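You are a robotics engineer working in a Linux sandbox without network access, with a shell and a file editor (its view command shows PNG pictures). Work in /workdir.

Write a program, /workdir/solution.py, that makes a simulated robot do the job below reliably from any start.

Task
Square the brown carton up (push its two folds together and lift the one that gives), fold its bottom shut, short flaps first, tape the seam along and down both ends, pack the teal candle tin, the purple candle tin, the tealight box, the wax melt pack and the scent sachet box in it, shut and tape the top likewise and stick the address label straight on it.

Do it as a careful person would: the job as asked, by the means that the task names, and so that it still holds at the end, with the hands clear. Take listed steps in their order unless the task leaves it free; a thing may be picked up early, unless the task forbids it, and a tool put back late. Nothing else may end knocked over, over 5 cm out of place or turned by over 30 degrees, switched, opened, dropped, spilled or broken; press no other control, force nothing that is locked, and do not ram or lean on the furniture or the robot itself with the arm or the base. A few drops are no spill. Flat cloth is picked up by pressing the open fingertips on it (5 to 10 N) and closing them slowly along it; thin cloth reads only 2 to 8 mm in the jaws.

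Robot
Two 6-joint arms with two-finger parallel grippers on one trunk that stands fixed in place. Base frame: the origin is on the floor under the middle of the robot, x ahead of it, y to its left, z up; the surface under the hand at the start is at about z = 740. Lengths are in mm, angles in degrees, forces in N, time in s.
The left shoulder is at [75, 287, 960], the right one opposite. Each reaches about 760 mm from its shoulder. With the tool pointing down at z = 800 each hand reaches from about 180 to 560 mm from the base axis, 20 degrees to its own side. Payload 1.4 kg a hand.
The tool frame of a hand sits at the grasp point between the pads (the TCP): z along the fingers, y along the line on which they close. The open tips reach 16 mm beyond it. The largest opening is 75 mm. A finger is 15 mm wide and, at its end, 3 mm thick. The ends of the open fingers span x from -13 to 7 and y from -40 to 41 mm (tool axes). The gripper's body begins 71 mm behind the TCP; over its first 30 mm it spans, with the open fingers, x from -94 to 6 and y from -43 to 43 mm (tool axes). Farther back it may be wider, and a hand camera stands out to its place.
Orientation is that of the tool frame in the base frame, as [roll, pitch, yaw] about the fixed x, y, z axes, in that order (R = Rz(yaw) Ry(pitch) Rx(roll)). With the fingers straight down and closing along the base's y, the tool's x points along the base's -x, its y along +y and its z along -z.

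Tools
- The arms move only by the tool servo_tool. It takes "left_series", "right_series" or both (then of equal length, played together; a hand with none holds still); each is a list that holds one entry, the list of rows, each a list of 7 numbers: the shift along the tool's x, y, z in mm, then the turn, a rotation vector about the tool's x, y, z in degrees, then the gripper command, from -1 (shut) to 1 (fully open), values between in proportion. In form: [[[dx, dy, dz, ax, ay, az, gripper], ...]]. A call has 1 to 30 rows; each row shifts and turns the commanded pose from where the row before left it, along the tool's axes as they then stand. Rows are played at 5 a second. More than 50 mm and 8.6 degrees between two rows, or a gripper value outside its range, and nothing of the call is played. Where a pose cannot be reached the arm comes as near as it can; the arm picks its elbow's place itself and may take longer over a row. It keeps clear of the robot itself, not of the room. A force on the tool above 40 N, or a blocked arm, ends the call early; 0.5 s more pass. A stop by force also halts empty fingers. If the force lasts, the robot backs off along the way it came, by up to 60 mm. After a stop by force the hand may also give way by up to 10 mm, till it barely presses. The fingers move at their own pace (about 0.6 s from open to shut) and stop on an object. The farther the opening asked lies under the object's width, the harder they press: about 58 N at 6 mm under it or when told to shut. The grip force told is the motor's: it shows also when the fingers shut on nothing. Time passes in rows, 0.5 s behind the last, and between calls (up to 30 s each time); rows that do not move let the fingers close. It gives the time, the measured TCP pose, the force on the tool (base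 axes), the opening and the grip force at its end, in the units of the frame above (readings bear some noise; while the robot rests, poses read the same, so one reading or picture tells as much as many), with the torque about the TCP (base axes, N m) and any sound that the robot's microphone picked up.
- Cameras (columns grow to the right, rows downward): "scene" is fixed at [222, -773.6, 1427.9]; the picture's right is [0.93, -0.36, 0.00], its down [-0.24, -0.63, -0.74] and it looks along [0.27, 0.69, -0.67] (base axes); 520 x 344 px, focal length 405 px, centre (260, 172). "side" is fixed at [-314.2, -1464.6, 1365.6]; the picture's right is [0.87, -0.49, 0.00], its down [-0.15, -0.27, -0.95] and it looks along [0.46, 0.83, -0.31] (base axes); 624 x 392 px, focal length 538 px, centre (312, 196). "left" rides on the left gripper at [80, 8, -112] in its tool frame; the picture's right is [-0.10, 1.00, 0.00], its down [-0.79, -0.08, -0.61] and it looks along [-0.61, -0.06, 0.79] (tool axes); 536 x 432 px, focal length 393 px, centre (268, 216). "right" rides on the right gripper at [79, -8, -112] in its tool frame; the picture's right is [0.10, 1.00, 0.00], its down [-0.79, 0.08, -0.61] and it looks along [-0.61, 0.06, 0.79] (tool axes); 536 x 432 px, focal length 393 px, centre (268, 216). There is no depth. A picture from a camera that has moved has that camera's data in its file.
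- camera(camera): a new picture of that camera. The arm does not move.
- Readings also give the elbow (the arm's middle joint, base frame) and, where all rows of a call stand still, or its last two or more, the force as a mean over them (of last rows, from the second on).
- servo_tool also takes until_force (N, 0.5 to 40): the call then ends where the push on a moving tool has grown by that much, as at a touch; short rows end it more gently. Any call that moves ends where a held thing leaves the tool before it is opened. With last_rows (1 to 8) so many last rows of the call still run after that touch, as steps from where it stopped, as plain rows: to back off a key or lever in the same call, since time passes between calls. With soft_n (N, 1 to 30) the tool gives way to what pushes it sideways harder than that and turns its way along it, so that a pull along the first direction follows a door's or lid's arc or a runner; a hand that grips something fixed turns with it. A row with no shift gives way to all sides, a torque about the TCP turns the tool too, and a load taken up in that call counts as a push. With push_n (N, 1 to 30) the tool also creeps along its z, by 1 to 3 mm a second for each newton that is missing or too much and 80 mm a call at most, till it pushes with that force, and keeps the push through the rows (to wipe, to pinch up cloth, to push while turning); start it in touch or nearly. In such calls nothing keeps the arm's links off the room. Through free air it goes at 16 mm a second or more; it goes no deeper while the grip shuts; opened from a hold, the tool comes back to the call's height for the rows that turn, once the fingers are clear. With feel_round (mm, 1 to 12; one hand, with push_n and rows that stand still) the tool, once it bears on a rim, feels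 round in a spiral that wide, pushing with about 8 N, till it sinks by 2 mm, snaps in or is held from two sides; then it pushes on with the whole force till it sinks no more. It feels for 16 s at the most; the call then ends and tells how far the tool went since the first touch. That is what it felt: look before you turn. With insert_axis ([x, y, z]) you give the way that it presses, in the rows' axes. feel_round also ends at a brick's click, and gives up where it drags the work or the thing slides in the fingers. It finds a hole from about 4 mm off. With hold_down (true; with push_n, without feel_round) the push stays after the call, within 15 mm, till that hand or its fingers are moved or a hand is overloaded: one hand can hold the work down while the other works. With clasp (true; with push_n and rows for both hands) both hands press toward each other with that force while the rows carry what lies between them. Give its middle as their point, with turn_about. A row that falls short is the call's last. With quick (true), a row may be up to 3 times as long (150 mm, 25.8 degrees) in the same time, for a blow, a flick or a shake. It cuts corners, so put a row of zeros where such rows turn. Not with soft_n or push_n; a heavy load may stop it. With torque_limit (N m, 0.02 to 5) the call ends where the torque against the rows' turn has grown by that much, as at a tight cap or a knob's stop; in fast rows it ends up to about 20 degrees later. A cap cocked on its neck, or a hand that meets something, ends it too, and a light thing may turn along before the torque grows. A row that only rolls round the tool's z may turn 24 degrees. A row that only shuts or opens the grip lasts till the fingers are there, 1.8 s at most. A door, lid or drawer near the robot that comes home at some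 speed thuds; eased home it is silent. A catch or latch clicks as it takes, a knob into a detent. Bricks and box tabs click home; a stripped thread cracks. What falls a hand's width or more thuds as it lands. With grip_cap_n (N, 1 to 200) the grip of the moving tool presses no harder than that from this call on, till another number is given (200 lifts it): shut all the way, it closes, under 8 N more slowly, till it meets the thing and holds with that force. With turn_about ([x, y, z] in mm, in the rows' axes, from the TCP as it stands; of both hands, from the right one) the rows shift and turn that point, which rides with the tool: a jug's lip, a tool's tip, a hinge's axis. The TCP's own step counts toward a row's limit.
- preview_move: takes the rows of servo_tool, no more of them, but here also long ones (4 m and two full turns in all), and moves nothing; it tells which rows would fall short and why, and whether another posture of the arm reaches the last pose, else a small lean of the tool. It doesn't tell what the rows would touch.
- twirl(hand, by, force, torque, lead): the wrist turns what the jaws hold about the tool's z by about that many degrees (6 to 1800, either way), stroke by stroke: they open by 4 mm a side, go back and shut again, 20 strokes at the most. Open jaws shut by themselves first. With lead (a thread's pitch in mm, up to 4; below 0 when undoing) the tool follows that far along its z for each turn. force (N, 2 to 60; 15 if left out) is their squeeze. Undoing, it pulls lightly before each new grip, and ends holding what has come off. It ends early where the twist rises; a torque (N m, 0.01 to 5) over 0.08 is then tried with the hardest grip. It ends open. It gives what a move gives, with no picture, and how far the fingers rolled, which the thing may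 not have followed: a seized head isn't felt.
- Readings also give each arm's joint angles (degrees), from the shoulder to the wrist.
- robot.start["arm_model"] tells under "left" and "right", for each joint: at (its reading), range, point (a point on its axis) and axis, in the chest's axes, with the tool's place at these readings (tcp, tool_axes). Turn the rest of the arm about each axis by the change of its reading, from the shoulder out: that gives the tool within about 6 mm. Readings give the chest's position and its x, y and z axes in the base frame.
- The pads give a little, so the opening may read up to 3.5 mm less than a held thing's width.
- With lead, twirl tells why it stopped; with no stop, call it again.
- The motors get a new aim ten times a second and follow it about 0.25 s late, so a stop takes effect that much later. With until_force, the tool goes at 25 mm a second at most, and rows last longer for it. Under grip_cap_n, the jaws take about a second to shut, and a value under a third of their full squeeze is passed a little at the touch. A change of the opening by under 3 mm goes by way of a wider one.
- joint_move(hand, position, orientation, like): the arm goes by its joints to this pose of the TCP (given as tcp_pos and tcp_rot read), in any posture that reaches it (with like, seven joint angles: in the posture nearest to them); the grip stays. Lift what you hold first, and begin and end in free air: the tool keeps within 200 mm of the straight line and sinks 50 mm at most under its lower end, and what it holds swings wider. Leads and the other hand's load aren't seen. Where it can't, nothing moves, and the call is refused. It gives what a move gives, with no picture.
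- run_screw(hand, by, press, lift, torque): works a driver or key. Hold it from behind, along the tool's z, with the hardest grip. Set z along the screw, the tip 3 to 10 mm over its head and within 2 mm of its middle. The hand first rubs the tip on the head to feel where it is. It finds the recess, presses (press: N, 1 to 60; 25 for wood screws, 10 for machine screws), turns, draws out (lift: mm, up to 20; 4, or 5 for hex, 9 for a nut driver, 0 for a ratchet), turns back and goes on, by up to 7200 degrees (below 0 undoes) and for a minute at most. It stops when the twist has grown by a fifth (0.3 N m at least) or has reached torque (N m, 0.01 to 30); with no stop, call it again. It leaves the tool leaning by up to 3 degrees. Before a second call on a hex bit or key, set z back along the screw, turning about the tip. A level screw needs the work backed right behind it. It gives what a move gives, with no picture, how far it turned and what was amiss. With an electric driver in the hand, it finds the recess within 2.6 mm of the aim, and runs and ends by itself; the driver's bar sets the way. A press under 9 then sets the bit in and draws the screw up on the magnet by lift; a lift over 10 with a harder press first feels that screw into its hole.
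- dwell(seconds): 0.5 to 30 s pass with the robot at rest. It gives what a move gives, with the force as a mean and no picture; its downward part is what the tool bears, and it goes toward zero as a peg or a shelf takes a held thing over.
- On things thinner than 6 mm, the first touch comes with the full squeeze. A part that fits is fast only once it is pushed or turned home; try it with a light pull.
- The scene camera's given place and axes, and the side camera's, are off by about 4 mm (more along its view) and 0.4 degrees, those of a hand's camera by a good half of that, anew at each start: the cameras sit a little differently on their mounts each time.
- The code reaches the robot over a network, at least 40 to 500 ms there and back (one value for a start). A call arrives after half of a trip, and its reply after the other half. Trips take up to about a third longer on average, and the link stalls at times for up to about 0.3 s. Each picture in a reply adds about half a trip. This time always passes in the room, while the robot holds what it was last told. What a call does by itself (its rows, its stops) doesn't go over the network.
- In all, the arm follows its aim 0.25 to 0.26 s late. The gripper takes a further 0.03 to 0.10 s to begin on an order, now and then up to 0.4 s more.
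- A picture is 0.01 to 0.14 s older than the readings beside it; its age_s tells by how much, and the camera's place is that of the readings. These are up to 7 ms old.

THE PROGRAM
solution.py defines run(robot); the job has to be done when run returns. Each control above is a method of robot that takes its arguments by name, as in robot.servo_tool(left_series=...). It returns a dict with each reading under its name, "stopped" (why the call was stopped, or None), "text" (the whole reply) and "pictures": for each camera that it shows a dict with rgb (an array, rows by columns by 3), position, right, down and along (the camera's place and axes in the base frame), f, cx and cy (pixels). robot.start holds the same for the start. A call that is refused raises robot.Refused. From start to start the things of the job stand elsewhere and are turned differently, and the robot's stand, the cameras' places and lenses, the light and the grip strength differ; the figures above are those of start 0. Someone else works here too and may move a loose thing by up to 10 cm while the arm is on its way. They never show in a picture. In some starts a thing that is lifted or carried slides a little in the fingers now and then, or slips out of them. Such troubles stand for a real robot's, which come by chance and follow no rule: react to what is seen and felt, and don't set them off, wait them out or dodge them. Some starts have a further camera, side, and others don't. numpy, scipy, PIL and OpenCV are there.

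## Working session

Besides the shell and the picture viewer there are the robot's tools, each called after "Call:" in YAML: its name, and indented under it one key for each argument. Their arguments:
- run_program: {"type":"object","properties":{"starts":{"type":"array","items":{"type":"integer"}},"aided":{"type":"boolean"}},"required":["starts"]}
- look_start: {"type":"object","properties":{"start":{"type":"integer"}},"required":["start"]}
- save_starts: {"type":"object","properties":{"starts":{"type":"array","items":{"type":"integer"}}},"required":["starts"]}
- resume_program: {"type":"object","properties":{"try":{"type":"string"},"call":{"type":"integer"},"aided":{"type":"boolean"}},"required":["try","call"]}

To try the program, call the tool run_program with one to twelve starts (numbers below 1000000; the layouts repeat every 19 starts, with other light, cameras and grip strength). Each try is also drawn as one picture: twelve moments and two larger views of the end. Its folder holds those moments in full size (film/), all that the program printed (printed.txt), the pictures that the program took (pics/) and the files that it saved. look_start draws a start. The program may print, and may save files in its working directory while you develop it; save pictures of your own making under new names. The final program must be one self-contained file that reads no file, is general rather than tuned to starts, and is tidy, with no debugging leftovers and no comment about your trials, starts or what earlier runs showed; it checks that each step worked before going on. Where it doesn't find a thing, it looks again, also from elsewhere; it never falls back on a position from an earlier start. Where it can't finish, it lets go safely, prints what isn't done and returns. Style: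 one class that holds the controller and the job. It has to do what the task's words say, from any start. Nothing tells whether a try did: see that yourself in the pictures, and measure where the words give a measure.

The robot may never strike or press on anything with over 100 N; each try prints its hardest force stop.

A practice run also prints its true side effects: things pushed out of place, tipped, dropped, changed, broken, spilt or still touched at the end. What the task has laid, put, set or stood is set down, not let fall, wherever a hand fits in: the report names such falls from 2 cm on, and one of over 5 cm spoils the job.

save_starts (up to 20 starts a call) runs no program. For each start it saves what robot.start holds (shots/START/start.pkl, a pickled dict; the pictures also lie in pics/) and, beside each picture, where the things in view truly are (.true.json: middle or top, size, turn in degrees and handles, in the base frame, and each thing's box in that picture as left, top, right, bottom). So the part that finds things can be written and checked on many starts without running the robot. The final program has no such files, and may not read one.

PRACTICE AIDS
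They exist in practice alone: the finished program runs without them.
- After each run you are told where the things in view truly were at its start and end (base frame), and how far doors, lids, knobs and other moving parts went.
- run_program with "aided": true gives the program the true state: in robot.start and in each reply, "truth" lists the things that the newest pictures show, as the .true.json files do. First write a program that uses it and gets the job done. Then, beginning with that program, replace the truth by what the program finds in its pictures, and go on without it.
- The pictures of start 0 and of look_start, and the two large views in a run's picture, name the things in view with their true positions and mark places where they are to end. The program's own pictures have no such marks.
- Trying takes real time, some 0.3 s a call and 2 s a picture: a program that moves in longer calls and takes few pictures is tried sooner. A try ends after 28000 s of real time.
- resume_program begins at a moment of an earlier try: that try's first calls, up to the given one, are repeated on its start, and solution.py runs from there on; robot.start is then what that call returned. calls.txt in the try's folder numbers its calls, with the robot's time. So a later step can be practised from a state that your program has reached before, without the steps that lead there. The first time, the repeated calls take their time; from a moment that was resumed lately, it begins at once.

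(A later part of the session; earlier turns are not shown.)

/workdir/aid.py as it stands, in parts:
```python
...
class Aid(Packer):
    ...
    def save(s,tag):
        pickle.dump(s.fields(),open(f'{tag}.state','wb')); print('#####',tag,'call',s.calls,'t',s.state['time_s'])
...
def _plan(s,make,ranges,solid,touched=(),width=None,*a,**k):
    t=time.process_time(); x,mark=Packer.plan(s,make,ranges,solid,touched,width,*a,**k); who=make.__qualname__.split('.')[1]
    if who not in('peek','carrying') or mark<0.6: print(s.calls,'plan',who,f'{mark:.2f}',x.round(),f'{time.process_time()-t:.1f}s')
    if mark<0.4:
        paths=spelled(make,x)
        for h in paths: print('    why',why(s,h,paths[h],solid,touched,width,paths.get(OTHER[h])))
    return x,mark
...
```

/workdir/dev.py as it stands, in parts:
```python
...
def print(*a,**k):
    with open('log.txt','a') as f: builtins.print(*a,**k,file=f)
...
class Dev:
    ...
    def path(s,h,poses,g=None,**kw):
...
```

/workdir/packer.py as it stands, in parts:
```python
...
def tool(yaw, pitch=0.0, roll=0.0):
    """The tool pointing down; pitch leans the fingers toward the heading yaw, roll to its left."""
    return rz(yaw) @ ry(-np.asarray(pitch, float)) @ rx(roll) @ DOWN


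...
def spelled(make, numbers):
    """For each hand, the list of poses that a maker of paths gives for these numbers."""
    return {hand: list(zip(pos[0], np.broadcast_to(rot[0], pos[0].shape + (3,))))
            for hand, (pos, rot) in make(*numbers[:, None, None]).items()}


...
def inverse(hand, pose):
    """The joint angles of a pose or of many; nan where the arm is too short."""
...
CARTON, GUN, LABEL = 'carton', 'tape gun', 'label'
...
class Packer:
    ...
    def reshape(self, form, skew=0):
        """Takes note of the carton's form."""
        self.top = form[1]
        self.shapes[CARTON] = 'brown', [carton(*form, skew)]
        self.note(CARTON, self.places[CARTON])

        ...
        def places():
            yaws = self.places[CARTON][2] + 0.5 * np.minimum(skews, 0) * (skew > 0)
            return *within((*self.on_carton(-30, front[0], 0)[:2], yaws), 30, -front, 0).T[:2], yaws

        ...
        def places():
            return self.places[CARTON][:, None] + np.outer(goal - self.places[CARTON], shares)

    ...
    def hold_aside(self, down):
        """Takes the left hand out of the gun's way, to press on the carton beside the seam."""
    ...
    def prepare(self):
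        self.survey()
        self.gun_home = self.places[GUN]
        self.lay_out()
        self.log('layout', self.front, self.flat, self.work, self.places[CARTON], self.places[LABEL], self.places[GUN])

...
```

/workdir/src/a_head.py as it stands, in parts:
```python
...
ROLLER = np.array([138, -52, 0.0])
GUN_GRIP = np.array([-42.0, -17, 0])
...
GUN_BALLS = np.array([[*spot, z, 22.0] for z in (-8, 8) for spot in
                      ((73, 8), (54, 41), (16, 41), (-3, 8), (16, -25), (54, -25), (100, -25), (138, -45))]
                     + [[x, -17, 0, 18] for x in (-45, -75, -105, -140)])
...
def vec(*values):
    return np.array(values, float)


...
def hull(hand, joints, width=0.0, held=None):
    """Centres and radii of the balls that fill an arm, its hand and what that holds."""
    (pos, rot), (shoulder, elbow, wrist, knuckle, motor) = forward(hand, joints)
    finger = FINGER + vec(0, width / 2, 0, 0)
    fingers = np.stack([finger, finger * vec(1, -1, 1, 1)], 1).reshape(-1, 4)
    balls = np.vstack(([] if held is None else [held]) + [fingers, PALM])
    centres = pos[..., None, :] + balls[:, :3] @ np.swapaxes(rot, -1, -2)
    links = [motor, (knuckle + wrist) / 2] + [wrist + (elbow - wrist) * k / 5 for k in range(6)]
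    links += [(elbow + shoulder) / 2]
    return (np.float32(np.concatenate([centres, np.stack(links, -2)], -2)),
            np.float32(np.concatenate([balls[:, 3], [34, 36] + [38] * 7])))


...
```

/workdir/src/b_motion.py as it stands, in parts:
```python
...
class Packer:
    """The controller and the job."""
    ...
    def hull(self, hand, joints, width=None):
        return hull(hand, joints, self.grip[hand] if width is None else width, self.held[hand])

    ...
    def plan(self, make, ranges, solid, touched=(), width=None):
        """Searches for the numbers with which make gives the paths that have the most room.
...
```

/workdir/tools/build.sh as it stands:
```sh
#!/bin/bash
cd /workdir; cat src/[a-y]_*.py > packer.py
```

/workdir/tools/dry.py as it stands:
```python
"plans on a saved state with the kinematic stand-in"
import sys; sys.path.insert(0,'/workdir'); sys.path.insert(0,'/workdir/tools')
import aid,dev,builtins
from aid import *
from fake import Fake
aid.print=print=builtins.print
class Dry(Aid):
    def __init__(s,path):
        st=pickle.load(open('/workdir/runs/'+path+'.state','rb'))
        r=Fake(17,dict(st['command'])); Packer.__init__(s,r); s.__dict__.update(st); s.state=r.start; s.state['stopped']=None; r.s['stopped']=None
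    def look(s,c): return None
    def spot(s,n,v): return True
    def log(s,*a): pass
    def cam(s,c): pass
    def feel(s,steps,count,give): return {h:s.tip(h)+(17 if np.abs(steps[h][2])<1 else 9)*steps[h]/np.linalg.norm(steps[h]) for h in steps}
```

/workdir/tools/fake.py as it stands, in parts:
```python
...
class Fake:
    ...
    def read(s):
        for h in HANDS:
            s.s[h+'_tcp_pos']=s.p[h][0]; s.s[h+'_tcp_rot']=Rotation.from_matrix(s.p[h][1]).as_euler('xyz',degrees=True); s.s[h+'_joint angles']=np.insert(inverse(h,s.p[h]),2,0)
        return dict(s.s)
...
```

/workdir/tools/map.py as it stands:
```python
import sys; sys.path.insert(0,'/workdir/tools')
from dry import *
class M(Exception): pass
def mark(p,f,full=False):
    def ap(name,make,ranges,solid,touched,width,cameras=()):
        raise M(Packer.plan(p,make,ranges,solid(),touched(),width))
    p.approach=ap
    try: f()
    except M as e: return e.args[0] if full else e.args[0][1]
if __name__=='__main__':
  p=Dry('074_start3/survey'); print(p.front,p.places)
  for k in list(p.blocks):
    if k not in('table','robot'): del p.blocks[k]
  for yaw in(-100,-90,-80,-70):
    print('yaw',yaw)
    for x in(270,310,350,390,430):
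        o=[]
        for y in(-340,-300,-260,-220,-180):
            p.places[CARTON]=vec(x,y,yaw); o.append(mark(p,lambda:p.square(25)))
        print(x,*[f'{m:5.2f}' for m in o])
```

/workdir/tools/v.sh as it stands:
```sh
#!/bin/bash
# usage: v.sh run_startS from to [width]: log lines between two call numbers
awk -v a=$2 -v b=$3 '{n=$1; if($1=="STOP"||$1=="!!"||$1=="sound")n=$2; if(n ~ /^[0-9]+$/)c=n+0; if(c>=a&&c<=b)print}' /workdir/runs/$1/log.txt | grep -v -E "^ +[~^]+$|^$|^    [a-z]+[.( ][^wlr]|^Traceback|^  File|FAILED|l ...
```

View /workdir/view/a.png

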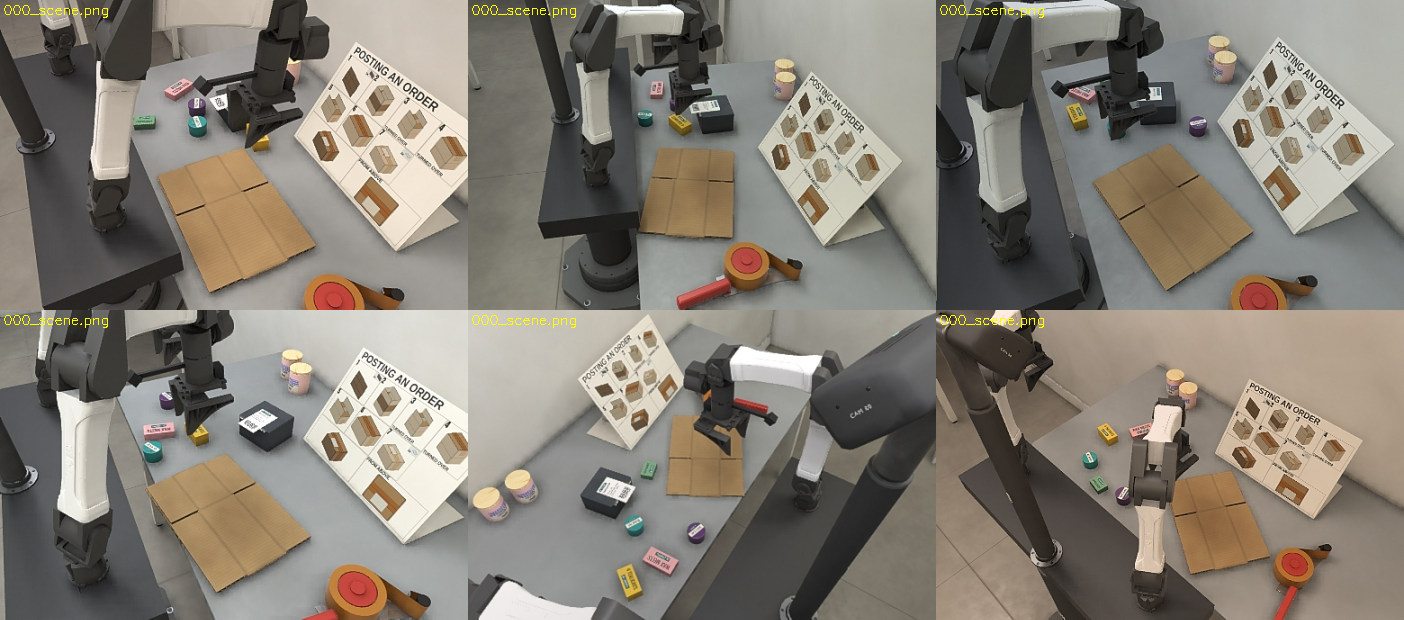

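```bash
cd /workdir; tools/v.sh 074_start4 191 400 200 | tail -62
```

```text
191 let go C(367 -172 866)y-56t90 fbf=53 kbf=53 kw=93 lbf=101 lw=87 rbf=92 rw=87
##### shut call 191 t 363.1
191 plan take_gun 1.00 [-48. -0. 25.] 0.0s
194 spot tape gun (566 -533 16) moved (3 3 0) 1.00 0.53 err (9 3 2)
197 gun 22.1 C(367 -172 866)y-56t90 rbf=92 rw=87
207 spot carton (431 -135 -56) moved (5 -3 1) 0.90 1.00 err ?
207 plan hold_flaps 1.00 [ 40. -60.] 0.0s
209 spot carton (430 -135 -56) moved (-0 -0 0) 0.95 0.95 err (-2 -4 -0)
214 seam -1.5 -0.3 0.123 0.006 C(367 -172 866)y-56t90 fbf=90 kbf=90 kw=93 lbf=101 lw=87 rbf=90 rw=87
214 down C(367 -172 866)y-56t90 fbf=90 kbf=90 kw=93 lbf=101 lw=87 rbf=90 rw=87
214 plan take_gun 1.00 [-42. 180. -15.] 0.1s
216 spot tape gun (397 -605 33) moved (-3 -5 -1) 0.99 0.57 err (-0 -1 1)
219 gun 22.0 C(367 -172 866)y-56t90 fbf=90 kbf=90 kw=93 lbf=101 lw=87 rbf=91
224 roller 7.5 37.2 C(367 -172 866)y-56t90 G(538 -302 1075)t89 fbf=90 kbf=90 kw=93 lbf=101 lw=87 rbf=91
227 roller 0.5 36.7 C(367 -172 866)y-56t90 G(543 -298 1078)t89 fbf=90 kbf=90 kw=92 lbf=101 lw=87 rbf=91
230 roll [125. -68. 0. -1.] [116. -3. -69.] [ 3.4 2.4 -2.9] C(367 -172 866)y-56t90 G(533 -278 985)t88 fbf=90 kbf=90 kw=92 lbf=101 lw=87 rbf=91
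231 roll [120. -68. 0. -2.5] [114. -1. -70.] [ 5.5 1.7 -3.5] C(367 -172 866)y-56t90 G(532 -276 985)t89 fbf=90 kbf=90 kw=92 lbf=101 lw=88 rbf=91
232 roll [110.7 -68. 0. -5.5] [110. 1. -69.] [ 8.5 1.2 -3.7] C(367 -172 866)y-56t90 G(532 -272 987)t89 fbf=90 kbf=90 kw=92 lbf=101 lw=88 rbf=91
233 roll [110.7 -44. 0. -5.5] [110. 2. -47.] [ 6.6 0. -6.2] rip C(367 -172 866)y-56t90 G(531 -272 1010)t89 fbf=90 kbf=90 kw=92 lbf=101 lw=87 rbf=91
234 roll [110.7 -21. 0. -5.5] [110. 1. -23.] [ 6.6 -0.4 -7.2] rip C(367 -172 866)y-56t90 G(530 -272 1033)t89 fbf=90 kbf=90 kw=93 lbf=101 lw=87 rbf=91
235 roll [113.7 -21. 0. -2.3] [112. -1. -22.] [ 1. 0.6 -4. ] C(367 -172 866)y-56t90 G(530 -274 1034)t89 fbf=90 kbf=90 kw=93 lbf=101 lw=87 rbf=91
236 roll [113.7 -10. 0. -2.3] [112. -1. -13.] [ 1.4 -0.4 -6. ] C(367 -172 866)y-56t90 G(530 -274 1042)t89 fbf=90 kbf=90 kw=93 lbf=101 lw=87 rbf=91
237 roll [113.7 -6. 0. -2.3] [112. -1. -10.] [ 1.3 0.1 -5. ] C(367 -172 866)y-56t90 G(530 -274 1046)t89 fbf=90 kbf=90 kw=93 lbf=101 lw=87 rbf=91
238 roll [113.7 -2. 0. -2.3] [112. 2. -4.] [ 2.8 -0.9 -5.8] C(367 -172 866)y-56t90 G(531 -273 1051)t89 fbf=90 kbf=90 kw=93 lbf=101 lw=87 rbf=91
239 roll [113.7 2. 0. -2.3] [112. 1. -0.] [ 2.1 0.3 -7.2] C(367 -172 866)y-56t90 G(531 -273 1055)t89 fbf=90 kbf=90 kw=93 lbf=101 lw=87 rbf=91
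240 roll [113.7 6. 0. -2.3] [111. 1. 5.] [ 1.3 -0.3 -5.2] C(367 -172 866)y-56t90 G(531 -273 1060)t89 fbf=90 kbf=90 kw=93 lbf=101 lw=87 rbf=91
241 roll [113.7 10. 0. -2.3] [107. 1. 10.] [ 1.2 0.3 -4.7] C(367 -172 866)y-56t90 G(529 -270 1065)t89 fbf=90 kbf=90 kw=93 lbf=101 lw=87 rbf=91
242 roll [113.7 14. 0. -2.3] [101. 0. 15.] [ 0.4 0.1 -4.5] C(367 -172 866)y-56t90 G(527 -267 1069)t89 fbf=90 kbf=90 kw=93 lbf=101 lw=87 rbf=91
243 roll [113.7 18. 0. -2.3] [91. -5. 17.] [-1.8 -1.7 -7.7] C(367 -172 866)y-56t90 G(521 -263 1069)t88 fbf=90 kbf=90 kw=93 lbf=101 lw=87 rbf=91
244 roll [91.1 16.9 3. 0. 6. ] [84. -2. 13.] [0. 0. 2.] rip C(367 -172 866)y-56t90 G(510 -243 1073)t89 fbf=90 kbf=90 kw=92 lbf=101 lw=87 rbf=91
245 roll [45. 13.4 12. 0. 6.5] [48. 2. 12.] [2. 2. 3.2] rip C(367 -172 866)y-56t90 G(478 -190 1079)t89 fbf=90 kbf=90 kw=92 lbf=101 lw=87 rbf=91
245 plan hold_aside 0.38 [-27. -19. 27. -63.] 1.1s
 why left slack 24@0 q[26. 50. 67. 26. 31. 12.]; solid 76 robot ball -1 moment 0; touched 17 carton ball -42 moment 0; gap 22@5
 why right slack 26@12 q[ 65. -4. 134. -24. 127. -21.]; solid 52 robot ball -10 moment 10; touched 67 carton ball -10 moment 12; gap 22@5
249 roll [25. 11.9 23.5 0. 6.5] [27. 1. 11.] [1.8 2.2 2.9] rip C(367 -172 866)y-56t90 G(449 -149 1080)t90 fbf=90 kbf=90 kw=92 lbf=101 lw=88 rbf=90
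250 roll [ 0. 10.5 35. 0. 6.5] [ 3. -0. 9.] [1.6 0.1 2.5] rip, rip C(367 -172 866)y-56t90 G(418 -105 1075)t90 fbf=90 kbf=90 kw=93 lbf=101 lw=87 rbf=90
251 roll [-22.5 9. 46.5 0. 6.5] [-19. 1. 8.] [ 1.7 -1.8 1.1] rip C(367 -172 866)y-56t90 G(391 -61 1063)t90 fbf=90 kbf=90 kw=93 lbf=101 lw=87 rbf=90
252 roll [-45. 7.7 58. 0. 6.5] [-42. 0. 7.] [ 2.3 -2. 1.9] rip C(367 -172 866)y-56t90 G(364 -21 1046)t90 fbf=90 kbf=90 kw=93 lbf=101 lw=87 rbf=90
253 roll [-65. 7.1 63. 0. 6.5] [-62. -1. 6.] [ 2.1 -1.8 1.8] rip C(367 -172 866)y-56t90 G(347 3 1037)t90 fbf=90 kbf=90 kw=93 lbf=101 lw=87 rbf=90
254 roll [-85. 6.4 68. 0. 6.5] [-83. 1. 6.] [-0.4 -0.8 2.1] rip C(367 -172 866)y-56t90 G(331 29 1028)t90 fbf=90 kbf=90 kw=93 lbf=101 lw=87 rbf=90
255 roll [-91. 6.5 68. 0. 6.5] [-89. 1. 6.] [ 1.6 -1.2 2.4] C(367 -172 866)y-56t90 G(328 34 1028)t90 fbf=90 kbf=90 kw=93 lbf=101 lw=87 rbf=90
256 roll [-95. 6.5 68. 0. 6.5] [-94. 2. 6.] [ 3.2 -2.5 1.6] C(367 -172 866)y-56t90 G(326 39 1028)t90 fbf=90 kbf=90 kw=93 lbf=101 lw=87 rbf=90
257 roll [-99. 6.5 68. 0. 6.5] [-98. 2. 6.] [ 2.6 -1.9 1.5] rip C(367 -172 866)y-56t90 G(323 42 1029)t90 fbf=90 kbf=90 kw=93 lbf=101 lw=87 rbf=90
258 roll [-103. 6.5 68. 0. 6.5] [-103. 1. 6.] [ 2.5 -1.8 1.4] C(367 -172 866)y-56t90 G(319 45 1028)t90 fbf=90 kbf=90 kw=93 lbf=101 lw=87 rbf=90
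259 roll [-107. 6.5 68. 0. 6.5] [-105. 0. 6.] [ 2.6 -1.3 1.8] C(367 -172 866)y-56t90 G(317 47 1028)t90 fbf=90 kbf=90 kw=93 lbf=101 lw=87 rbf=90
260 roll [-111. 6.5 68. 0. 6.5] [-107. -2. 6.] [ 4.5 -3.1 1.2] C(367 -172 866)y-56t90 G(315 48 1028)t90 fbf=90 kbf=90 kw=93 lbf=101 lw=87 rbf=90
261 roll [-115. 6.5 68. 0. 6.5] [-108. -5. 6.] [ 5.9 -3.1 1.3] C(367 -172 866)y-56t90 G(313 48 1027)t90 fbf=90 kbf=90 kw=93 lbf=101 lw=87 rbf=90
262 roll [-119. 6.5 68. 0. 6.5] [-110. -7. 6.] [ 5. -2.4 -0.3] C(367 -172 866)y-56t90 G(312 49 1027)t90 fbf=90 kbf=90 kw=93 lbf=101 lw=87 rbf=90
263 roll [-123. 6.5 68. 0. 6.5] [-111. -8. 6.] [ 7.7 -2.7 -1.4] C(367 -172 866)y-56t90 G(312 51 1026)t89 fbf=90 kbf=90 kw=93 lbf=101 lw=87 rbf=90
264 roll [-127. 6.5 68. 0. 6.5] [-113. -9. 7.] [ 4.8 -1.1 -1.3] C(367 -172 866)y-56t90 G(312 52 1025)t89 fbf=90 kbf=90 kw=93 lbf=101 lw=87 rbf=90
 !! 265 right row 1 (row 1: the arm would meet the other arm; short by 4.0 mm and 0.0 degrees) gap 35 balls -2,-29
 wall, height = self.roll(along, level, lean, 0, 6.5)
packer.Failed: the tape gun was stopped
```

```bash
cd /workdir; cat > tools/t.py <<'E'
import sys; sys.path.insert(0,'/workdir/tools')
from map import *
for l in open('view/meets.txt').readlines()[-8:]:
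    r=eval(l); H=[]
    for k,h in enumerate(HANDS):
        pose=(vec(*r[3*k]),Rotation.from_euler('xyz',r[3*k+1],degrees=True).as_matrix()); q=inverse(h,pose); H.append(hull(h,q,r[3*k+2])); 
    (a,ra),(b,rb)=H; D=np.linalg.norm(a[:,None]-b,axis=-1)-ra[:,None]-rb
    o=[np.unravel_index(k,D.shape) for k in np.argsort(D,None)[:3]]
    print([(int(i-len(a)),int(j-len(b)),int(D[i,j])) for i,j in o])
print(a[-9:],pose)
grip,rot=vec(-42,*GUN_GRIP[1:]),tool(180,-15)
held=np.column_stack([(GUN_BALLS[:, :3] - grip) @ rot, GUN_BALLS[:, 3]])
b,rb=hull('right',q,22,held); D=np.linalg.norm(a[:,None]-b[:20],axis=-1)-ra[:,None]-rb[:20]; print(D.min(0)[-4:],D.argmin(0)[-4:]-len(a),b[16:20])
E
python tools/t.py; ls runs/074_start4/ runs/074_start4/film
```

```text
[(-26, -5, 10), (-26, -6, 17), (-30, -5, 24)]
[(-26, -5, 10), (-26, -6, 17), (-30, -5, 24)]
[(-26, -5, 9), (-26, -6, 15), (-30, -5, 23)]
[(-4, -50, 68), (-2, -26, 68), (-3, -32, 69)]
[(-3, -30, 25), (-3, -29, 27), (-3, -27, 35)]
[(-1, -26, 27), (-1, -30, 35), (-1, -27, 40)]
[(-2, -29, 35), (-2, -28, 42), (-1, -26, 42)]
[[ 563.5   52.9 1051. ]
 [ 500.7   83.7 1042.1]
 [ 479.8   93.9 1070.9]
 [ 435.8  115.6 1082.6]
 [ 391.7  137.2 1094.4]
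 [ 347.7  158.8 1106.1]
 [ 303.7  180.4 1117.8]
 [ 259.6  202.  1129.6]
 [ 168.8  246.6 1044.8]] (array([ 294.1,   97.6, 1022.3]), array([[ 0.2, -0.2,  0.9],
       [-0.9,  0.3,  0.3],
       [-0.3, -0.9, -0.1]]))
[59.5 48.5 34.1 23.1] [-4 -3 -3 -2] [[ 292.6  100.  1023.3]
 [ 278.1  124.2 1033.6]
 [ 263.6  148.3 1043.9]
 [ 246.6  176.5 1055.8]]
runs/074_start4/:
calls.txt
film
film.png
log.txt
pics
printed.txt
s130_scene.jpg
s132_left.jpg
shut.state
solution.py
square.state
survey.state
upend.state
v031_left.jpg
v044_left.jpg
v046_scene.jpg
v049_scene.jpg
v069_scene.jpg
v072_scene.jpg
v118_scene.jpg
v120_scene.jpg
v136_scene.jpg
v160_scene.jpg
v194_right.jpg
v207_scene.jpg
v209_scene.jpg
v216_right.jpg

runs/074_start4/film:
00_0s.png
01_21s.png
02_65s.png
03_94s.png
04_116s.png
05_139s.png
06_188s.png
07_222s.png
08_265s.png
09_331s.png
10_425s.png
11_489s.png
```

```bash
cd /workdir; python - <<'E'
s=open('src/a_head.py').read()
s=s.replace("[34, 36] + [38] * 7])))","[34, 36, 38, 38, 38, 42, 52, 60, 52]])))")
open('src/a_head.py','w').write(s)
E
tools/build.sh; cat > tools/t.py <<'E'
import sys; sys.path.insert(0,'/workdir/tools')
from map import *
p=Dry('074_start4/shut')
for k in list(p.blocks):
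    if k not in('table','robot'): del p.blocks[k]
p.mount=vec(-42,180,-15); grip,rot=vec(-42,*GUN_GRIP[1:]),tool(180,-15)
p.held['right']=np.column_stack([(GUN_BALLS[:, :3] - grip) @ rot, GUN_BALLS[:, 3]]); p.roller=(ROLLER - GUN_GRIP) @ rot
def pl(*a,**k): raise M(Packer.plan(p,*a,**k))
p.plan=pl
def one(x,y,yaw,top):
    p.places[CARTON]=vec(x,y,yaw); p.reshape((153,top,90))
    try: p.hold_aside(None)
    except M as e: return e.args[0]
if __name__=='__main__':
 for yaw in(-60,-50,-40,-30):
    print('yaw',yaw)
    for x in(370,410,450):
        o=[]
        for y in(-230,-170,-110,-50):
            o.append('/'.join(f'{one(x,y,yaw,t)[1]:5.2f}' for t in(177,104)))
        print(x,*o,sep='   ')
E
time python tools/t.py
```

```text
yaw -60
370    0.84/-2.12    0.82/-2.12    0.65/-2.12   -0.66/-2.12
410    0.76/-0.01    0.73/-0.01    0.69/-0.01   -0.71/-0.20
450    0.62/ 0.40    0.61/ 0.63    0.40/ 0.63   -0.77/-0.85
yaw -50
370    0.16/-2.12    0.64/-2.12    0.68/-2.12    0.17/-2.12
410    0.14/-1.32    0.98/-1.32    0.74/-1.32    0.51/-1.32
450    0.24/-0.71    0.83/ 0.18    0.81/ 0.18    0.59/ 0.18
yaw -40
370   -0.77/-1.55   -1.01/-2.12   -1.12/-2.12   -0.69/-2.12
410   -0.98/-2.19    0.13/-1.83    1.00/-1.83    0.67/-1.83
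450   -1.00/-2.50    0.12/-0.98    0.92/-0.98    0.72/-0.98
yaw -30
370   -1.62/-2.72   -0.82/-1.62   -1.01/-2.12   -2.09/-2.12
410   -2.04/-2.58   -1.06/-2.49    0.04/-1.97    0.68/-1.97
450   -2.15/-2.48   -1.12/-2.73   -0.00/-1.59    0.99/-1.59
real	0m57.977s
user	0m55.063s
sys	0m3.065s
```

```bash
cd /workdir; cp tools/t.py tools/tm.py; cat > tools/t.py <<'E'
import sys; sys.path.insert(0,'/workdir/tools')
from tm import *
for yaw in(-90,-80,-70,-65):
    print('yaw',yaw)
    for x in(370,400,430,460):
        o=[]
        for y in(-290,-230,-170,-110):
            o.append('/'.join(f'{one(x,y,yaw,t)[1]:5.2f}' for t in(177,104)))
        print(x,*o,sep='   ')
del p.plan; aid._plan.__globals__['print']=print
def pl(make,ranges,solid,touched,width):
    x,m=Packer.plan(p,make,ranges,solid,touched,width); paths=spelled(make,x); print(x.round(),round(m,2))
    for h in paths: print('    ',why(p,h,paths[h],solid,touched,width,paths.get(OTHER[h])))
    raise M(0)
p.plan=pl
for a in((430,-135,-56,177),(400,-230,-70,177),(400,-230,-70,104),(430,-170,-70,104),(400,-230,-80,104)): print(a); one(*a)
E
time python tools/t.py
```

```text
yaw -90
370   -3.18/-2.42   -3.21/-1.88   -3.20/-1.70   -4.90/-4.86
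400   -3.33/-2.99   -3.78/-2.38   -3.76/-2.14   -4.93/-2.14
430   -3.40/-3.70   -3.41/-3.09   -3.73/-2.88   -4.97/-2.85
460   -3.95/-3.63   -3.34/-3.59   -3.54/-3.60   -5.01/-4.97
yaw -80
370   -1.48/-0.55   -1.49/-0.19   -1.65/-1.55   -2.30/-1.99
400   -2.01/-1.27   -2.00/-0.89   -2.19/-1.16   -2.31/-1.68
430   -2.63/-1.83   -2.54/-1.65   -2.74/-1.14   -2.77/-1.24
460   -2.86/-2.63   -3.03/-2.17   -3.26/-1.90   -3.21/-1.87
yaw -70
370    0.59/-1.04    0.60/-1.04    0.43/-1.04   -1.46/-1.10
400   -0.10/-0.09    0.03/ 0.58   -0.16/ 0.58   -1.28/-1.41
430   -0.91/ 0.20   -0.64/ 0.47   -0.80/ 0.38   -1.17/-1.25
460   -1.37/-0.59   -1.31/-0.39   -1.54/-0.27   -1.83/-0.93
yaw -65
370    0.49/-1.91    0.72/-1.91    0.75/-1.91    0.36/-1.91
400    0.55/-0.48    0.66/ 0.09    0.64/ 0.09    0.20/ 0.09
430    0.38/-0.20    0.45/ 0.62    0.26/ 0.67   -0.20/ 0.08
460   -0.13/ 0.11   -0.23/ 0.58   -0.44/ 0.58   -0.70/ 0.04
(430, -135, -56, 177)
[-52. -21.  28. -55.] 0.74
     left slack 33@0 q[26. 42. 76. 28. 38.  8.]; solid 68 robot ball -1 moment 0; touched 20 carton ball -42 moment 0; gap 28@5
     right slack 25@12 q[ 65.  -5. 135. -24. 128. -21.]; solid 49 robot ball -10 moment 10; touched 72 carton ball -10 moment 12; gap 28@5
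(400, -230, -70, 177)
[-85. -35.  40. -49.] 0.03
     left slack 28@0 q[36. 45. 71. 23. 42.  1.]; solid 64 robot ball -1 moment 0; touched 21 carton ball -42 moment 0; gap 16@7
     right slack 17@8 q[ 78.  15. 124. -32. 161. -52.]; solid 50 robot ball -10 moment 10; touched 72 carton ball -10 moment 12; gap 16@7
(400, -230, -70, 104)
[-71. -41.  37. -42.] 0.58
     left slack 19@0 q[38. 57. 62. 28. 46. -4.]; solid 55 robot ball -1 moment 0; touched 23 carton ball -42 moment 0; gap 25@5
     right slack 9@12 q[ 62.  -1. 151. -41. 137. -16.]; solid 9 robot ball -15 moment 10; touched 72 carton ball -10 moment 12; gap 25@5
(430, -170, -70, 104)
[-85. -33.  37. -52.] 0.39
     left slack 29@0 q[27. 53. 72. 25. 35. -8.]; solid 60 robot ball -1 moment 0; touched 20 carton ball -42 moment 0; gap 21@5
     right slack 19@8 q[ 76.  37. 112. -43. 159. -54.]; solid 10 table ball -63 moment 12; touched 72 carton ball -10 moment 12; gap 21@5
(400, -230, -80, 104)
[-85. -42.  41. -41.] -0.88
     left slack 22@0 q[36. 55. 65. 23. 45. -6.]; solid 56 robot ball -1 moment 0; touched 23 carton ball -42 moment 0; gap 1@5
     right slack 13@8 q[ 72.  34. 114. -36. 165. -48.]; solid 10 table ball -63 moment 12; touched 72 carton ball -10 moment 12; gap 1@5
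real	1m19.166s
user	1m17.424s
sys	0m1.920s
```

```bash
cd /workdir; cat > solution.py <<'E'
import sys; sys.path.insert(0,'/workdir')
from aid import *
@main
def run(robot):
    p=Aid(robot); p.prepare(); p.save('survey')
    print('foot',p.behind-50,'front',p.front,'left',p.left_edge,'errs',{n[:4]:p.err(n) for n in p.places})
E
```

```text
(no output)
```

Call:
run_program:
  starts: [2,5,6,8,9,10,11,12,13,14,15,16]
  aided: true

```text
start 2: the program ran to its end; ended at 57 s after 29 calls; force stops 0; side effects: none; picture: runs/076_start2/film.png
truly, at the start (base frame, mm): candle tin middle [361.0, 0.0, 759.0], turned -98.0 degrees; brown carton inside top [278.0, -225.0, 818.0], turned -90.0 degrees; candle tin middle [392.0, 83.0, 759.0], turned 67.0 degrees; tealight box middle [497.0, -110.0, 758.0], turned -101.0 degrees; wax melt pack middle [379.0, 208.0, 752.0], turned -154.0 degrees; scent sachet box middle [230.0, 93.0, 751.0], turned 160.0 degrees; address label middle [466.0, 10.0, 815.0], turned -90.0 degrees; brown carton back wall middle [323.0, -375.0, 751.0], turned to 178.0 degrees (shut 90.0, open 0.0); brown carton back top flap middle [412.0, -375.0, 751.0], turned to 0.0 degrees (shut 90.0, open 0.0); brown carton right wall middle [323.0, -405.0, 744.0], turned to 2.0 degrees (shut 90.0, open 0.0); brown carton left wall middle [323.0, -195.0, 748.0], turned to 2.0 degrees (shut 90.0, open 0.0); brown carton back bottom flap middle [234.0, -375.0, 751.0], turned to 0.0 degrees (shut 90.0, open 0.0); brown carton front top flap middle [412.0, -225.0, 742.0], turned to 0.0 degrees (shut 90.0, open 0.0); brown carton right top flap middle [408.0, -405.0, 744.0], turned to -0.0 degrees (shut 90.0, open 0.0); brown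 carton left top flap middle [408.0, -195.0, 748.0], turned to 0.0 degrees (shut 90.0, open 0.0); brown carton right bottom flap middle [238.0, -405.0, 744.0], turned to -0.0 degrees (shut 90.0, open 0.0)
truly, at the end (base frame, mm): brown carton middle [323.0, -225.0, 742.0], turned -90.0 degrees; candle tin middle [361.0, 0.0, 759.0], turned -98.0 degrees; brown carton inside top [278.0, -225.0, 818.0], turned -90.0 degrees; candle tin middle [392.0, 83.0, 759.0], turned 67.0 degrees; tealight box middle [497.0, -110.0, 758.0], turned -101.0 degrees; wax melt pack middle [379.0, 208.0, 752.0], turned -154.0 degrees; scent sachet box middle [230.0, 93.0, 751.0], turned 160.0 degrees; address label middle [466.0, 10.0, 815.0], turned -90.0 degrees; brown carton right bottom flap middle [238.0, -405.0, 744.0], turned to -0.0 degrees (shut 90.0, open 0.0); brown carton back bottom flap middle [234.0, -375.0, 751.0], turned to 0.0 degrees (shut 90.0, open 0.0); brown carton right wall middle [323.0, -405.0, 744.0], turned to 2.0 degrees (shut 90.0, open 0.0); red tape gun middle [357.0, -626.0, 769.0], turned 10.0 degrees; brown carton back wall middle [323.0, -375.0, 751.0], turned to 178.0 degrees (shut 90.0, open 0.0); brown carton right top flap middle [408.0, -405.0, 744.0], turned to -0.0 degrees (shut 90.0, open 0.0); brown carton back top flap middle [412.0, -375.0, 751.0], turned to 0.0 degrees (shut 90.0, open 0.0); brown carton left bottom flap middle [238.0, -195.0, 748.0], turned to 0.0 degrees (shut 90.0, open 0.0)
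truly, parts that move: brown carton back wall turns from 90 (shut) to 0 (open) degrees: 178 at the start, 178 to 178 on the way, 178 at the end; brown carton back top flap turns from 90 (shut) to 0 (open) degrees: 0 at the start, 0 to 0 on the way, 0 at the end; brown carton right wall turns from 90 (shut) to 0 (open) degrees: 2 at the start, 2 to 2 on the way, 2 at the end; brown carton left wall turns from 90 (shut) to 0 (open) degrees: 2 at the start, 2 to 2 on the way, 2 at the end; brown carton back bottom flap turns from 90 (shut) to 0 (open) degrees: 0 at the start, 0 to 0 on the way, 0 at the end; brown carton front top flap turns from 90 (shut) to 0 (open) degrees: 0 at the start, 0 to 0 on the way, 0 at the end; brown carton right top flap turns from 90 (shut) to 0 (open) degrees: -0 at the start, -0 to -0 on the way, -0 at the end; brown carton left top flap turns from 90 (shut) to 0 (open) degrees: 0 at the start, 0 to 0 on the way, 0 at the end

start 5: the program ran to its end; ended at 70 s after 29 calls; force stops 0; side effects: none; picture: runs/076_start5/film.png
truly, at the start (base frame, mm): brown carton middle [457.0, -281.0, 742.0], turned -65.0 degrees; candle tin middle [479.0, -50.0, 759.0], turned -138.0 degrees; brown carton inside top [417.0, -299.0, 818.0], turned -65.0 degrees; candle tin middle [374.0, 222.0, 759.0], turned 138.0 degrees; tealight box middle [380.0, -17.0, 758.0], turned 123.0 degrees; wax melt pack middle [415.0, 96.0, 752.0], turned -93.0 degrees; scent sachet box middle [516.0, 105.0, 751.0], turned 50.0 degrees; address label middle [603.0, 8.0, 815.0], turned -93.0 degrees; brown carton left bottom flap middle [367.0, -289.0, 748.0], turned to 0.0 degrees (shut 90.0, open 0.0); brown carton left wall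 middle [445.0, -254.0, 748.0], turned to 2.0 degrees (shut 90.0, open 0.0); brown carton front bottom flap middle [376.0, -318.0, 742.0], turned to 0.0 degrees (shut 90.0, open 0.0); brown carton left top flap middle [522.0, -218.0, 748.0], turned to 0.0 degrees (shut 90.0, open 0.0); brown carton front top flap middle [538.0, -244.0, 742.0], turned to 0.0 degrees (shut 90.0, open 0.0); brown carton back bottom flap middle [438.0, -454.0, 751.0], turned to 0.0 degrees (shut 90.0, open 0.0); brown carton back wall middle [519.0, -417.0, 751.0], turned to 178.0 degrees (shut 90.0, open 0.0); brown carton right bottom flap middle [455.0, -480.0, 744.0], turned to -0.0 degrees (shut 90.0, open 0.0)
truly, at the end (base frame, mm): brown carton middle [457.0, -281.0, 742.0], turned -65.0 degrees; candle tin middle [479.0, -50.0, 759.0], turned -138.0 degrees; brown carton inside top [417.0, -299.0, 818.0], turned -65.0 degrees; candle tin middle [374.0, 222.0, 759.0], turned 138.0 degrees; tealight box middle [380.0, -17.0, 758.0], turned 123.0 degrees; wax melt pack middle [415.0, 96.0, 752.0], turned -93.0 degrees; scent sachet box middle [516.0, 105.0, 751.0], turned 50.0 degrees; address label middle [603.0, 8.0, 815.0], turned -93.0 degrees; brown carton back bottom flap middle [438.0, -454.0, 751.0], turned to 0.0 degrees (shut 90.0, open 0.0); brown carton right bottom flap middle [455.0, -480.0, 744.0], turned to -0.0 degrees (shut 90.0, open 0.0); brown carton front bottom flap middle [376.0, -318.0, 742.0], turned to 0.0 degrees (shut 90.0, open 0.0); brown carton left bottom flap middle [367.0, -289.0, 748.0], turned to 0.0 degrees (shut 90.0, open 0.0)
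truly, parts that move: brown carton left bottom flap turns from 90 (shut) to 0 (open) degrees: 0 at the start, 0 to 0 on the way, 0 at the end; brown carton left wall turns from 90 (shut) to 0 (open) degrees: 2 at the start, 2 to 2 on the way, 2 at the end; brown carton front bottom flap turns from 90 (shut) to 0 (open) degrees: 0 at the start, 0 to 0 on the way, 0 at the end; brown carton left top flap turns from 90 (shut) to 0 (open) degrees: 0 at the start, 0 to 0 on the way, 0 at the end; brown carton front top flap turns from 90 (shut) to 0 (open) degrees: 0 at the start, 0 to 0 on the way, 0 at the end; brown carton back bottom flap turns from 90 (shut) to 0 (open) degrees: 0 at the start, 0 to 0 on the way, 0 at the end; brown carton back wall turns from 90 (shut) to 0 (open) degrees: 178 at the start, 178 to 178 on the way, 178 at the end; brown carton right bottom flap turns from 90 (shut) to 0 (open) degrees: -0 at the start, -0 to -0 on the way, -0 at the end

start 6: the program ran to its end; ended at 69 s after 29 calls; force stops 0; side effects: none; picture: runs/076_start6/film.png
truly, at the start (base frame, mm): brown carton middle [358.0, -112.0, 742.0], turned -81.0 degrees; candle tin middle [275.0, 85.0, 759.0], turned -64.0 degrees; brown carton inside top [314.0, -119.0, 818.0], turned -81.0 degrees; candle tin middle [393.0, 316.0, 759.0], turned 105.0 degrees; tealight box middle [418.0, 120.0, 758.0], turned -86.0 degrees; wax melt pack middle [321.0, 178.0, 752.0], turned 166.0 degrees; scent sachet box middle [493.0, 245.0, 751.0], turned 130.0 degrees; address label middle [575.0, 28.0, 815.0], turned -72.0 degrees; brown carton left wall middle [354.0, -82.0, 748.0], turned to 2.0 degrees (shut 90.0, open 0.0); brown carton left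 bottom flap middle [270.0, -95.0, 748.0], turned to 0.0 degrees (shut 90.0, open 0.0); brown carton front bottom flap middle [270.0, -125.0, 742.0], turned to 0.0 degrees (shut 90.0, open 0.0); brown carton left top flap middle [438.0, -70.0, 748.0], turned to 0.0 degrees (shut 90.0, open 0.0); brown carton front top flap middle [446.0, -99.0, 742.0], turned to 0.0 degrees (shut 90.0, open 0.0); brown carton back wall middle [380.0, -260.0, 751.0], turned to 178.0 degrees (shut 90.0, open 0.0); brown carton back bottom flap middle [293.0, -274.0, 751.0], turned to 0.0 degrees (shut 90.0, open 0.0); brown carton right wall middle [385.0, -290.0, 744.0], turned to 2.0 degrees (shut 90.0, open 0.0)
truly, at the end (base frame, mm): brown carton middle [358.0, -112.0, 742.0], turned -81.0 degrees; candle tin middle [275.0, 85.0, 759.0], turned -64.0 degrees; brown carton inside top [314.0, -119.0, 818.0], turned -81.0 degrees; candle tin middle [393.0, 316.0, 759.0], turned 105.0 degrees; tealight box middle [418.0, 120.0, 758.0], turned -86.0 degrees; wax melt pack middle [321.0, 178.0, 752.0], turned 166.0 degrees; scent sachet box middle [493.0, 245.0, 751.0], turned 130.0 degrees; address label middle [575.0, 28.0, 815.0], turned -72.0 degrees; brown carton right bottom flap middle [301.0, -303.0, 744.0], turned to -0.0 degrees (shut 90.0, open 0.0); brown carton back bottom flap middle [293.0, -274.0, 751.0], turned to 0.0 degrees (shut 90.0, open 0.0)
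truly, parts that move: brown carton left wall turns from 90 (shut) to 0 (open) degrees: 2 at the start, 2 to 2 on the way, 2 at the end; brown carton left bottom flap turns from 90 (shut) to 0 (open) degrees: 0 at the start, 0 to 0 on the way, 0 at the end; brown carton front bottom flap turns from 90 (shut) to 0 (open) degrees: 0 at the start, 0 to 0 on the way, 0 at the end; brown carton left top flap turns from 90 (shut) to 0 (open) degrees: 0 at the start, 0 to 0 on the way, 0 at the end; brown carton front top flap turns from 90 (shut) to 0 (open) degrees: 0 at the start, 0 to 0 on the way, 0 at the end; brown carton back wall turns from 90 (shut) to 0 (open) degrees: 178 at the start, 178 to 178 on the way, 178 at the end; brown carton back bottom flap turns from 90 (shut) to 0 (open) degrees: 0 at the start, 0 to 0 on the way, 0 at the end; brown carton right wall turns from 90 (shut) to 0 (open) degrees: 2 at the start, 2 to 2 on the way, 2 at the end

start 8: the program ran to its end; ended at 65 s after 30 calls; force stops 0; side effects: none; picture: runs/076_start8/film.png
truly, at the start (base frame, mm): brown carton middle [474.0, -159.0, 742.0], turned -96.0 degrees; candle tin middle [335.0, 19.0, 759.0], turned 11.0 degrees; brown carton inside top [429.0, -154.0, 818.0], turned -96.0 degrees; candle tin middle [444.0, 324.0, 759.0], turned 39.0 degrees; tealight box middle [452.0, 130.0, 758.0], turned -43.0 degrees; wax melt pack middle [630.0, 242.0, 752.0], turned -130.0 degrees; scent sachet box middle [510.0, 219.0, 751.0], turned -8.0 degrees; address label middle [600.0, 90.0, 815.0], turned -116.0 degrees; brown carton left bottom flap middle [392.0, -120.0, 748.0], turned to 0.0 degrees (shut 90.0, open 0.0); brown carton front bottom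 flap middle [385.0, -149.0, 742.0], turned to 0.0 degrees (shut 90.0, open 0.0); brown carton left wall middle [477.0, -129.0, 748.0], turned to 2.0 degrees (shut 90.0, open 0.0); brown carton back bottom flap middle [369.0, -298.0, 751.0], turned to 0.0 degrees (shut 90.0, open 0.0); brown carton right bottom flap middle [369.0, -329.0, 744.0], turned to -0.0 degrees (shut 90.0, open 0.0); brown carton back wall middle [457.0, -308.0, 751.0], turned to 178.0 degrees (shut 90.0, open 0.0); brown carton left top flap middle [561.0, -138.0, 748.0], turned to 0.0 degrees (shut 90.0, open 0.0); brown carton front top flap middle [562.0, -169.0, 742.0], turned to 0.0 degrees (shut 90.0, open 0.0)
truly, at the end (base frame, mm): brown carton middle [474.0, -159.0, 742.0], turned -96.0 degrees; candle tin middle [335.0, 19.0, 759.0], turned 11.0 degrees; brown carton inside top [429.0, -154.0, 818.0], turned -96.0 degrees; candle tin middle [444.0, 324.0, 759.0], turned 39.0 degrees; tealight box middle [452.0, 130.0, 758.0], turned -43.0 degrees; wax melt pack middle [630.0, 242.0, 752.0], turned -130.0 degrees; scent sachet box middle [510.0, 219.0, 751.0], turned -8.0 degrees; address label middle [600.0, 90.0, 815.0], turned -116.0 degrees; brown carton right bottom flap middle [369.0, -329.0, 744.0], turned to -0.0 degrees (shut 90.0, open 0.0); brown carton back bottom flap middle [369.0, -298.0, 751.0], turned to 0.0 degrees (shut 90.0, open 0.0)
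truly, parts that move: brown carton left bottom flap turns from 90 (shut) to 0 (open) degrees: 0 at the start, 0 to 0 on the way, 0 at the end; brown carton front bottom flap turns from 90 (shut) to 0 (open) degrees: 0 at the start, 0 to 0 on the way, 0 at the end; brown carton left wall turns from 90 (shut) to 0 (open) degrees: 2 at the start, 2 to 2 on the way, 2 at the end; brown carton back bottom flap turns from 90 (shut) to 0 (open) degrees: 0 at the start, 0 to 0 on the way, 0 at the end; brown carton right bottom flap turns from 90 (shut) to 0 (open) degrees: -0 at the start, -0 to -0 on the way, -0 at the end; brown carton back wall turns from 90 (shut) to 0 (open) degrees: 178 at the start, 178 to 178 on the way, 178 at the end; brown carton left top flap turns from 90 (shut) to 0 (open) degrees: 0 at the start, 0 to 0 on the way, 0 at the end; brown carton front top flap turns from 90 (shut) to 0 (open) degrees: 0 at the start, 0 to 0 on the way, 0 at the end

start 9: the program ran to its end; ended at 64 s after 30 calls; force stops 0; side effects: none; picture: runs/076_start9/film.png
truly, at the start (base frame, mm): brown carton middle [330.0, -148.0, 742.0], turned -85.0 degrees; candle tin middle [482.0, 55.0, 759.0], turned 5.0 degrees; brown carton inside top [286.0, -152.0, 818.0], turned -85.0 degrees; candle tin middle [619.0, -39.0, 759.0], turned 9.0 degrees; tealight box middle [387.0, 107.0, 758.0], turned 85.0 degrees; wax melt pack middle [412.0, 224.0, 752.0], turned 83.0 degrees; scent sachet box middle [397.0, 337.0, 751.0], turned -169.0 degrees; address label middle [586.0, 162.0, 815.0], turned -98.0 degrees; brown carton left bottom flap middle [243.0, -126.0, 748.0], turned to 0.0 degrees (shut 90.0, open 0.0); brown carton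 left wall middle [327.0, -118.0, 748.0], turned to 2.0 degrees (shut 90.0, open 0.0); brown carton front bottom flap middle [242.0, -156.0, 742.0], turned to 0.0 degrees (shut 90.0, open 0.0); brown carton left top flap middle [412.0, -110.0, 748.0], turned to 0.0 degrees (shut 90.0, open 0.0); brown carton front top flap middle [419.0, -139.0, 742.0], turned to 0.0 degrees (shut 90.0, open 0.0); label feeder middle [619.0, 157.0, 777.0], turned -98.0 degrees; brown carton back bottom flap middle [256.0, -306.0, 751.0], turned to 0.0 degrees (shut 90.0, open 0.0); brown carton back wall middle [344.0, -297.0, 751.0], turned to 178.0 degrees (shut 90.0, open 0.0)
truly, at the end (base frame, mm): brown carton middle [330.0, -148.0, 742.0], turned -85.0 degrees; candle tin middle [482.0, 55.0, 759.0], turned 5.0 degrees; brown carton inside top [286.0, -152.0, 818.0], turned -85.0 degrees; candle tin middle [619.0, -39.0, 759.0], turned 9.0 degrees; tealight box middle [387.0, 107.0, 758.0], turned 85.0 degrees; wax melt pack middle [412.0, 224.0, 752.0], turned 83.0 degrees; scent sachet box middle [397.0, 337.0, 751.0], turned -169.0 degrees; address label middle [586.0, 162.0, 815.0], turned -98.0 degrees; brown carton right bottom flap middle [263.0, -335.0, 744.0], turned to -0.0 degrees (shut 90.0, open 0.0); brown carton back bottom flap middle [256.0, -306.0, 751.0], turned to 0.0 degrees (shut 90.0, open 0.0); brown carton right wall middle [347.0, -327.0, 744.0], turned to 2.0 degrees (shut 90.0, open 0.0); brown carton back wall middle [344.0, -297.0, 751.0], turned to 178.0 degrees (shut 90.0, open 0.0)
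truly, parts that move: brown carton left bottom flap turns from 90 (shut) to 0 (open) degrees: 0 at the start, 0 to 0 on the way, 0 at the end; brown carton left wall turns from 90 (shut) to 0 (open) degrees: 2 at the start, 2 to 2 on the way, 2 at the end; brown carton front bottom flap turns from 90 (shut) to 0 (open) degrees: 0 at the start, 0 to 0 on the way, 0 at the end; brown carton left top flap turns from 90 (shut) to 0 (open) degrees: 0 at the start, 0 to 0 on the way, 0 at the end; brown carton front top flap turns from 90 (shut) to 0 (open) degrees: 0 at the start, 0 to 0 on the way, 0 at the end; brown carton back bottom flap turns from 90 (shut) to 0 (open) degrees: 0 at the start, 0 to 0 on the way, 0 at the end; brown carton back wall turns from 90 (shut) to 0 (open) degrees: 178 at the start, 178 to 178 on the way, 178 at the end; brown carton right bottom flap turns from 90 (shut) to 0 (open) degrees: -0 at the start, -0 to -0 on the way, -0 at the end

start 10: the program ran to its end; ended at 72 s after 30 calls; force stops 0; side effects: none; picture: runs/076_start10/film.png
truly, at the start (base frame, mm): brown carton middle [483.0, -95.0, 742.0], turned -92.0 degrees; candle tin middle [380.0, 279.0, 759.0], turned 80.0 degrees; brown carton inside top [439.0, -93.0, 818.0], turned -92.0 degrees; candle tin middle [554.0, 394.0, 759.0], turned 2.0 degrees; tealight box middle [473.0, 101.0, 758.0], turned 103.0 degrees; wax melt pack middle [558.0, 201.0, 752.0], turned 87.0 degrees; scent sachet box middle [385.0, 169.0, 751.0], turned -153.0 degrees; address label middle [655.0, 173.0, 815.0], turned -121.0 degrees; brown carton left bottom flap middle [400.0, -62.0, 748.0], turned to 0.0 degrees (shut 90.0, open 0.0); brown carton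 front bottom flap middle [395.0, -92.0, 742.0], turned to 0.0 degrees (shut 90.0, open 0.0); brown carton back bottom flap middle [388.0, -241.0, 751.0], turned to 0.0 degrees (shut 90.0, open 0.0); brown carton left wall middle [484.0, -65.0, 748.0], turned to 2.0 degrees (shut 90.0, open 0.0); brown carton right bottom flap middle [391.0, -272.0, 744.0], turned to -0.0 degrees (shut 90.0, open 0.0); brown carton back wall middle [477.0, -245.0, 751.0], turned to 178.0 degrees (shut 90.0, open 0.0); brown carton left top flap middle [569.0, -69.0, 748.0], turned to 0.0 degrees (shut 90.0, open 0.0); brown carton right wall middle [476.0, -275.0, 744.0], turned to 2.0 degrees (shut 90.0, open 0.0)
truly, at the end (base frame, mm): brown carton middle [483.0, -95.0, 742.0], turned -92.0 degrees; candle tin middle [380.0, 279.0, 759.0], turned 80.0 degrees; brown carton inside top [439.0, -93.0, 818.0], turned -92.0 degrees; candle tin middle [554.0, 394.0, 759.0], turned 2.0 degrees; tealight box middle [473.0, 101.0, 758.0], turned 103.0 degrees; wax melt pack middle [558.0, 201.0, 752.0], turned 87.0 degrees; scent sachet box middle [385.0, 169.0, 751.0], turned -153.0 degrees; address label middle [655.0, 173.0, 815.0], turned -121.0 degrees
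truly, parts that move: brown carton left bottom flap turns from 90 (shut) to 0 (open) degrees: 0 at the start, 0 to 0 on the way, 0 at the end; brown carton front bottom flap turns from 90 (shut) to 0 (open) degrees: 0 at the start, 0 to 0 on the way, 0 at the end; brown carton back bottom flap turns from 90 (shut) to 0 (open) degrees: 0 at the start, 0 to 0 on the way, 0 at the end; brown carton left wall turns from 90 (shut) to 0 (open) degrees: 2 at the start, 2 to 2 on the way, 2 at the end; brown carton right bottom flap turns from 90 (shut) to 0 (open) degrees: -0 at the start, -0 to -0 on the way, -0 at the end; brown carton back wall turns from 90 (shut) to 0 (open) degrees: 178 at the start, 178 to 178 on the way, 178 at the end; brown carton left top flap turns from 90 (shut) to 0 (open) degrees: 0 at the start, 0 to 0 on the way, 0 at the end; brown carton right wall turns from 90 (shut) to 0 (open) degrees: 2 at the start, 2 to 2 on the way, 2 at the end

start 11: the program ran to its end; ended at 57 s after 29 calls; force stops 0; side effects: none; picture: runs/076_start11/film.png
truly, at the start (base frame, mm): brown carton middle [469.0, -156.0, 742.0], turned -123.0 degrees; candle tin middle [301.0, 254.0, 759.0], turned 69.0 degrees; brown carton inside top [431.0, -132.0, 818.0], turned -123.0 degrees; candle tin middle [277.0, 49.0, 759.0], turned 20.0 degrees; tealight box middle [432.0, 309.0, 758.0], turned -101.0 degrees; wax melt pack middle [538.0, 231.0, 752.0], turned -24.0 degrees; scent sachet box middle [255.0, 154.0, 751.0], turned 80.0 degrees; address label middle [516.0, 110.0, 815.0], turned -90.0 degrees; brown carton front bottom flap middle [394.0, -108.0, 742.0], turned to 0.0 degrees (shut 90.0, open 0.0); brown carton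 left bottom flap middle [414.0, -85.0, 748.0], turned to 0.0 degrees (shut 90.0, open 0.0); brown carton back bottom flap middle [313.0, -234.0, 751.0], turned to 0.0 degrees (shut 90.0, open 0.0); brown carton left wall middle [485.0, -131.0, 748.0], turned to 2.0 degrees (shut 90.0, open 0.0); brown carton right bottom flap middle [300.0, -261.0, 744.0], turned to -0.0 degrees (shut 90.0, open 0.0); brown carton back wall middle [387.0, -282.0, 751.0], turned to 178.0 degrees (shut 90.0, open 0.0); brown carton left top flap middle [556.0, -177.0, 748.0], turned to 0.0 degrees (shut 90.0, open 0.0); brown carton front top flap middle [543.0, -205.0, 742.0], turned to 0.0 degrees (shut 90.0, open 0.0)
truly, at the end (base frame, mm): brown carton middle [469.0, -156.0, 742.0], turned -123.0 degrees; candle tin middle [301.0, 254.0, 759.0], turned 69.0 degrees; brown carton inside top [431.0, -132.0, 818.0], turned -123.0 degrees; candle tin middle [277.0, 49.0, 759.0], turned 20.0 degrees; tealight box middle [432.0, 309.0, 758.0], turned -101.0 degrees; wax melt pack middle [538.0, 231.0, 752.0], turned -24.0 degrees; scent sachet box middle [255.0, 154.0, 751.0], turned 80.0 degrees; address label middle [516.0, 110.0, 815.0], turned -90.0 degrees; red tape gun middle [407.0, -526.0, 769.0], turned 10.0 degrees
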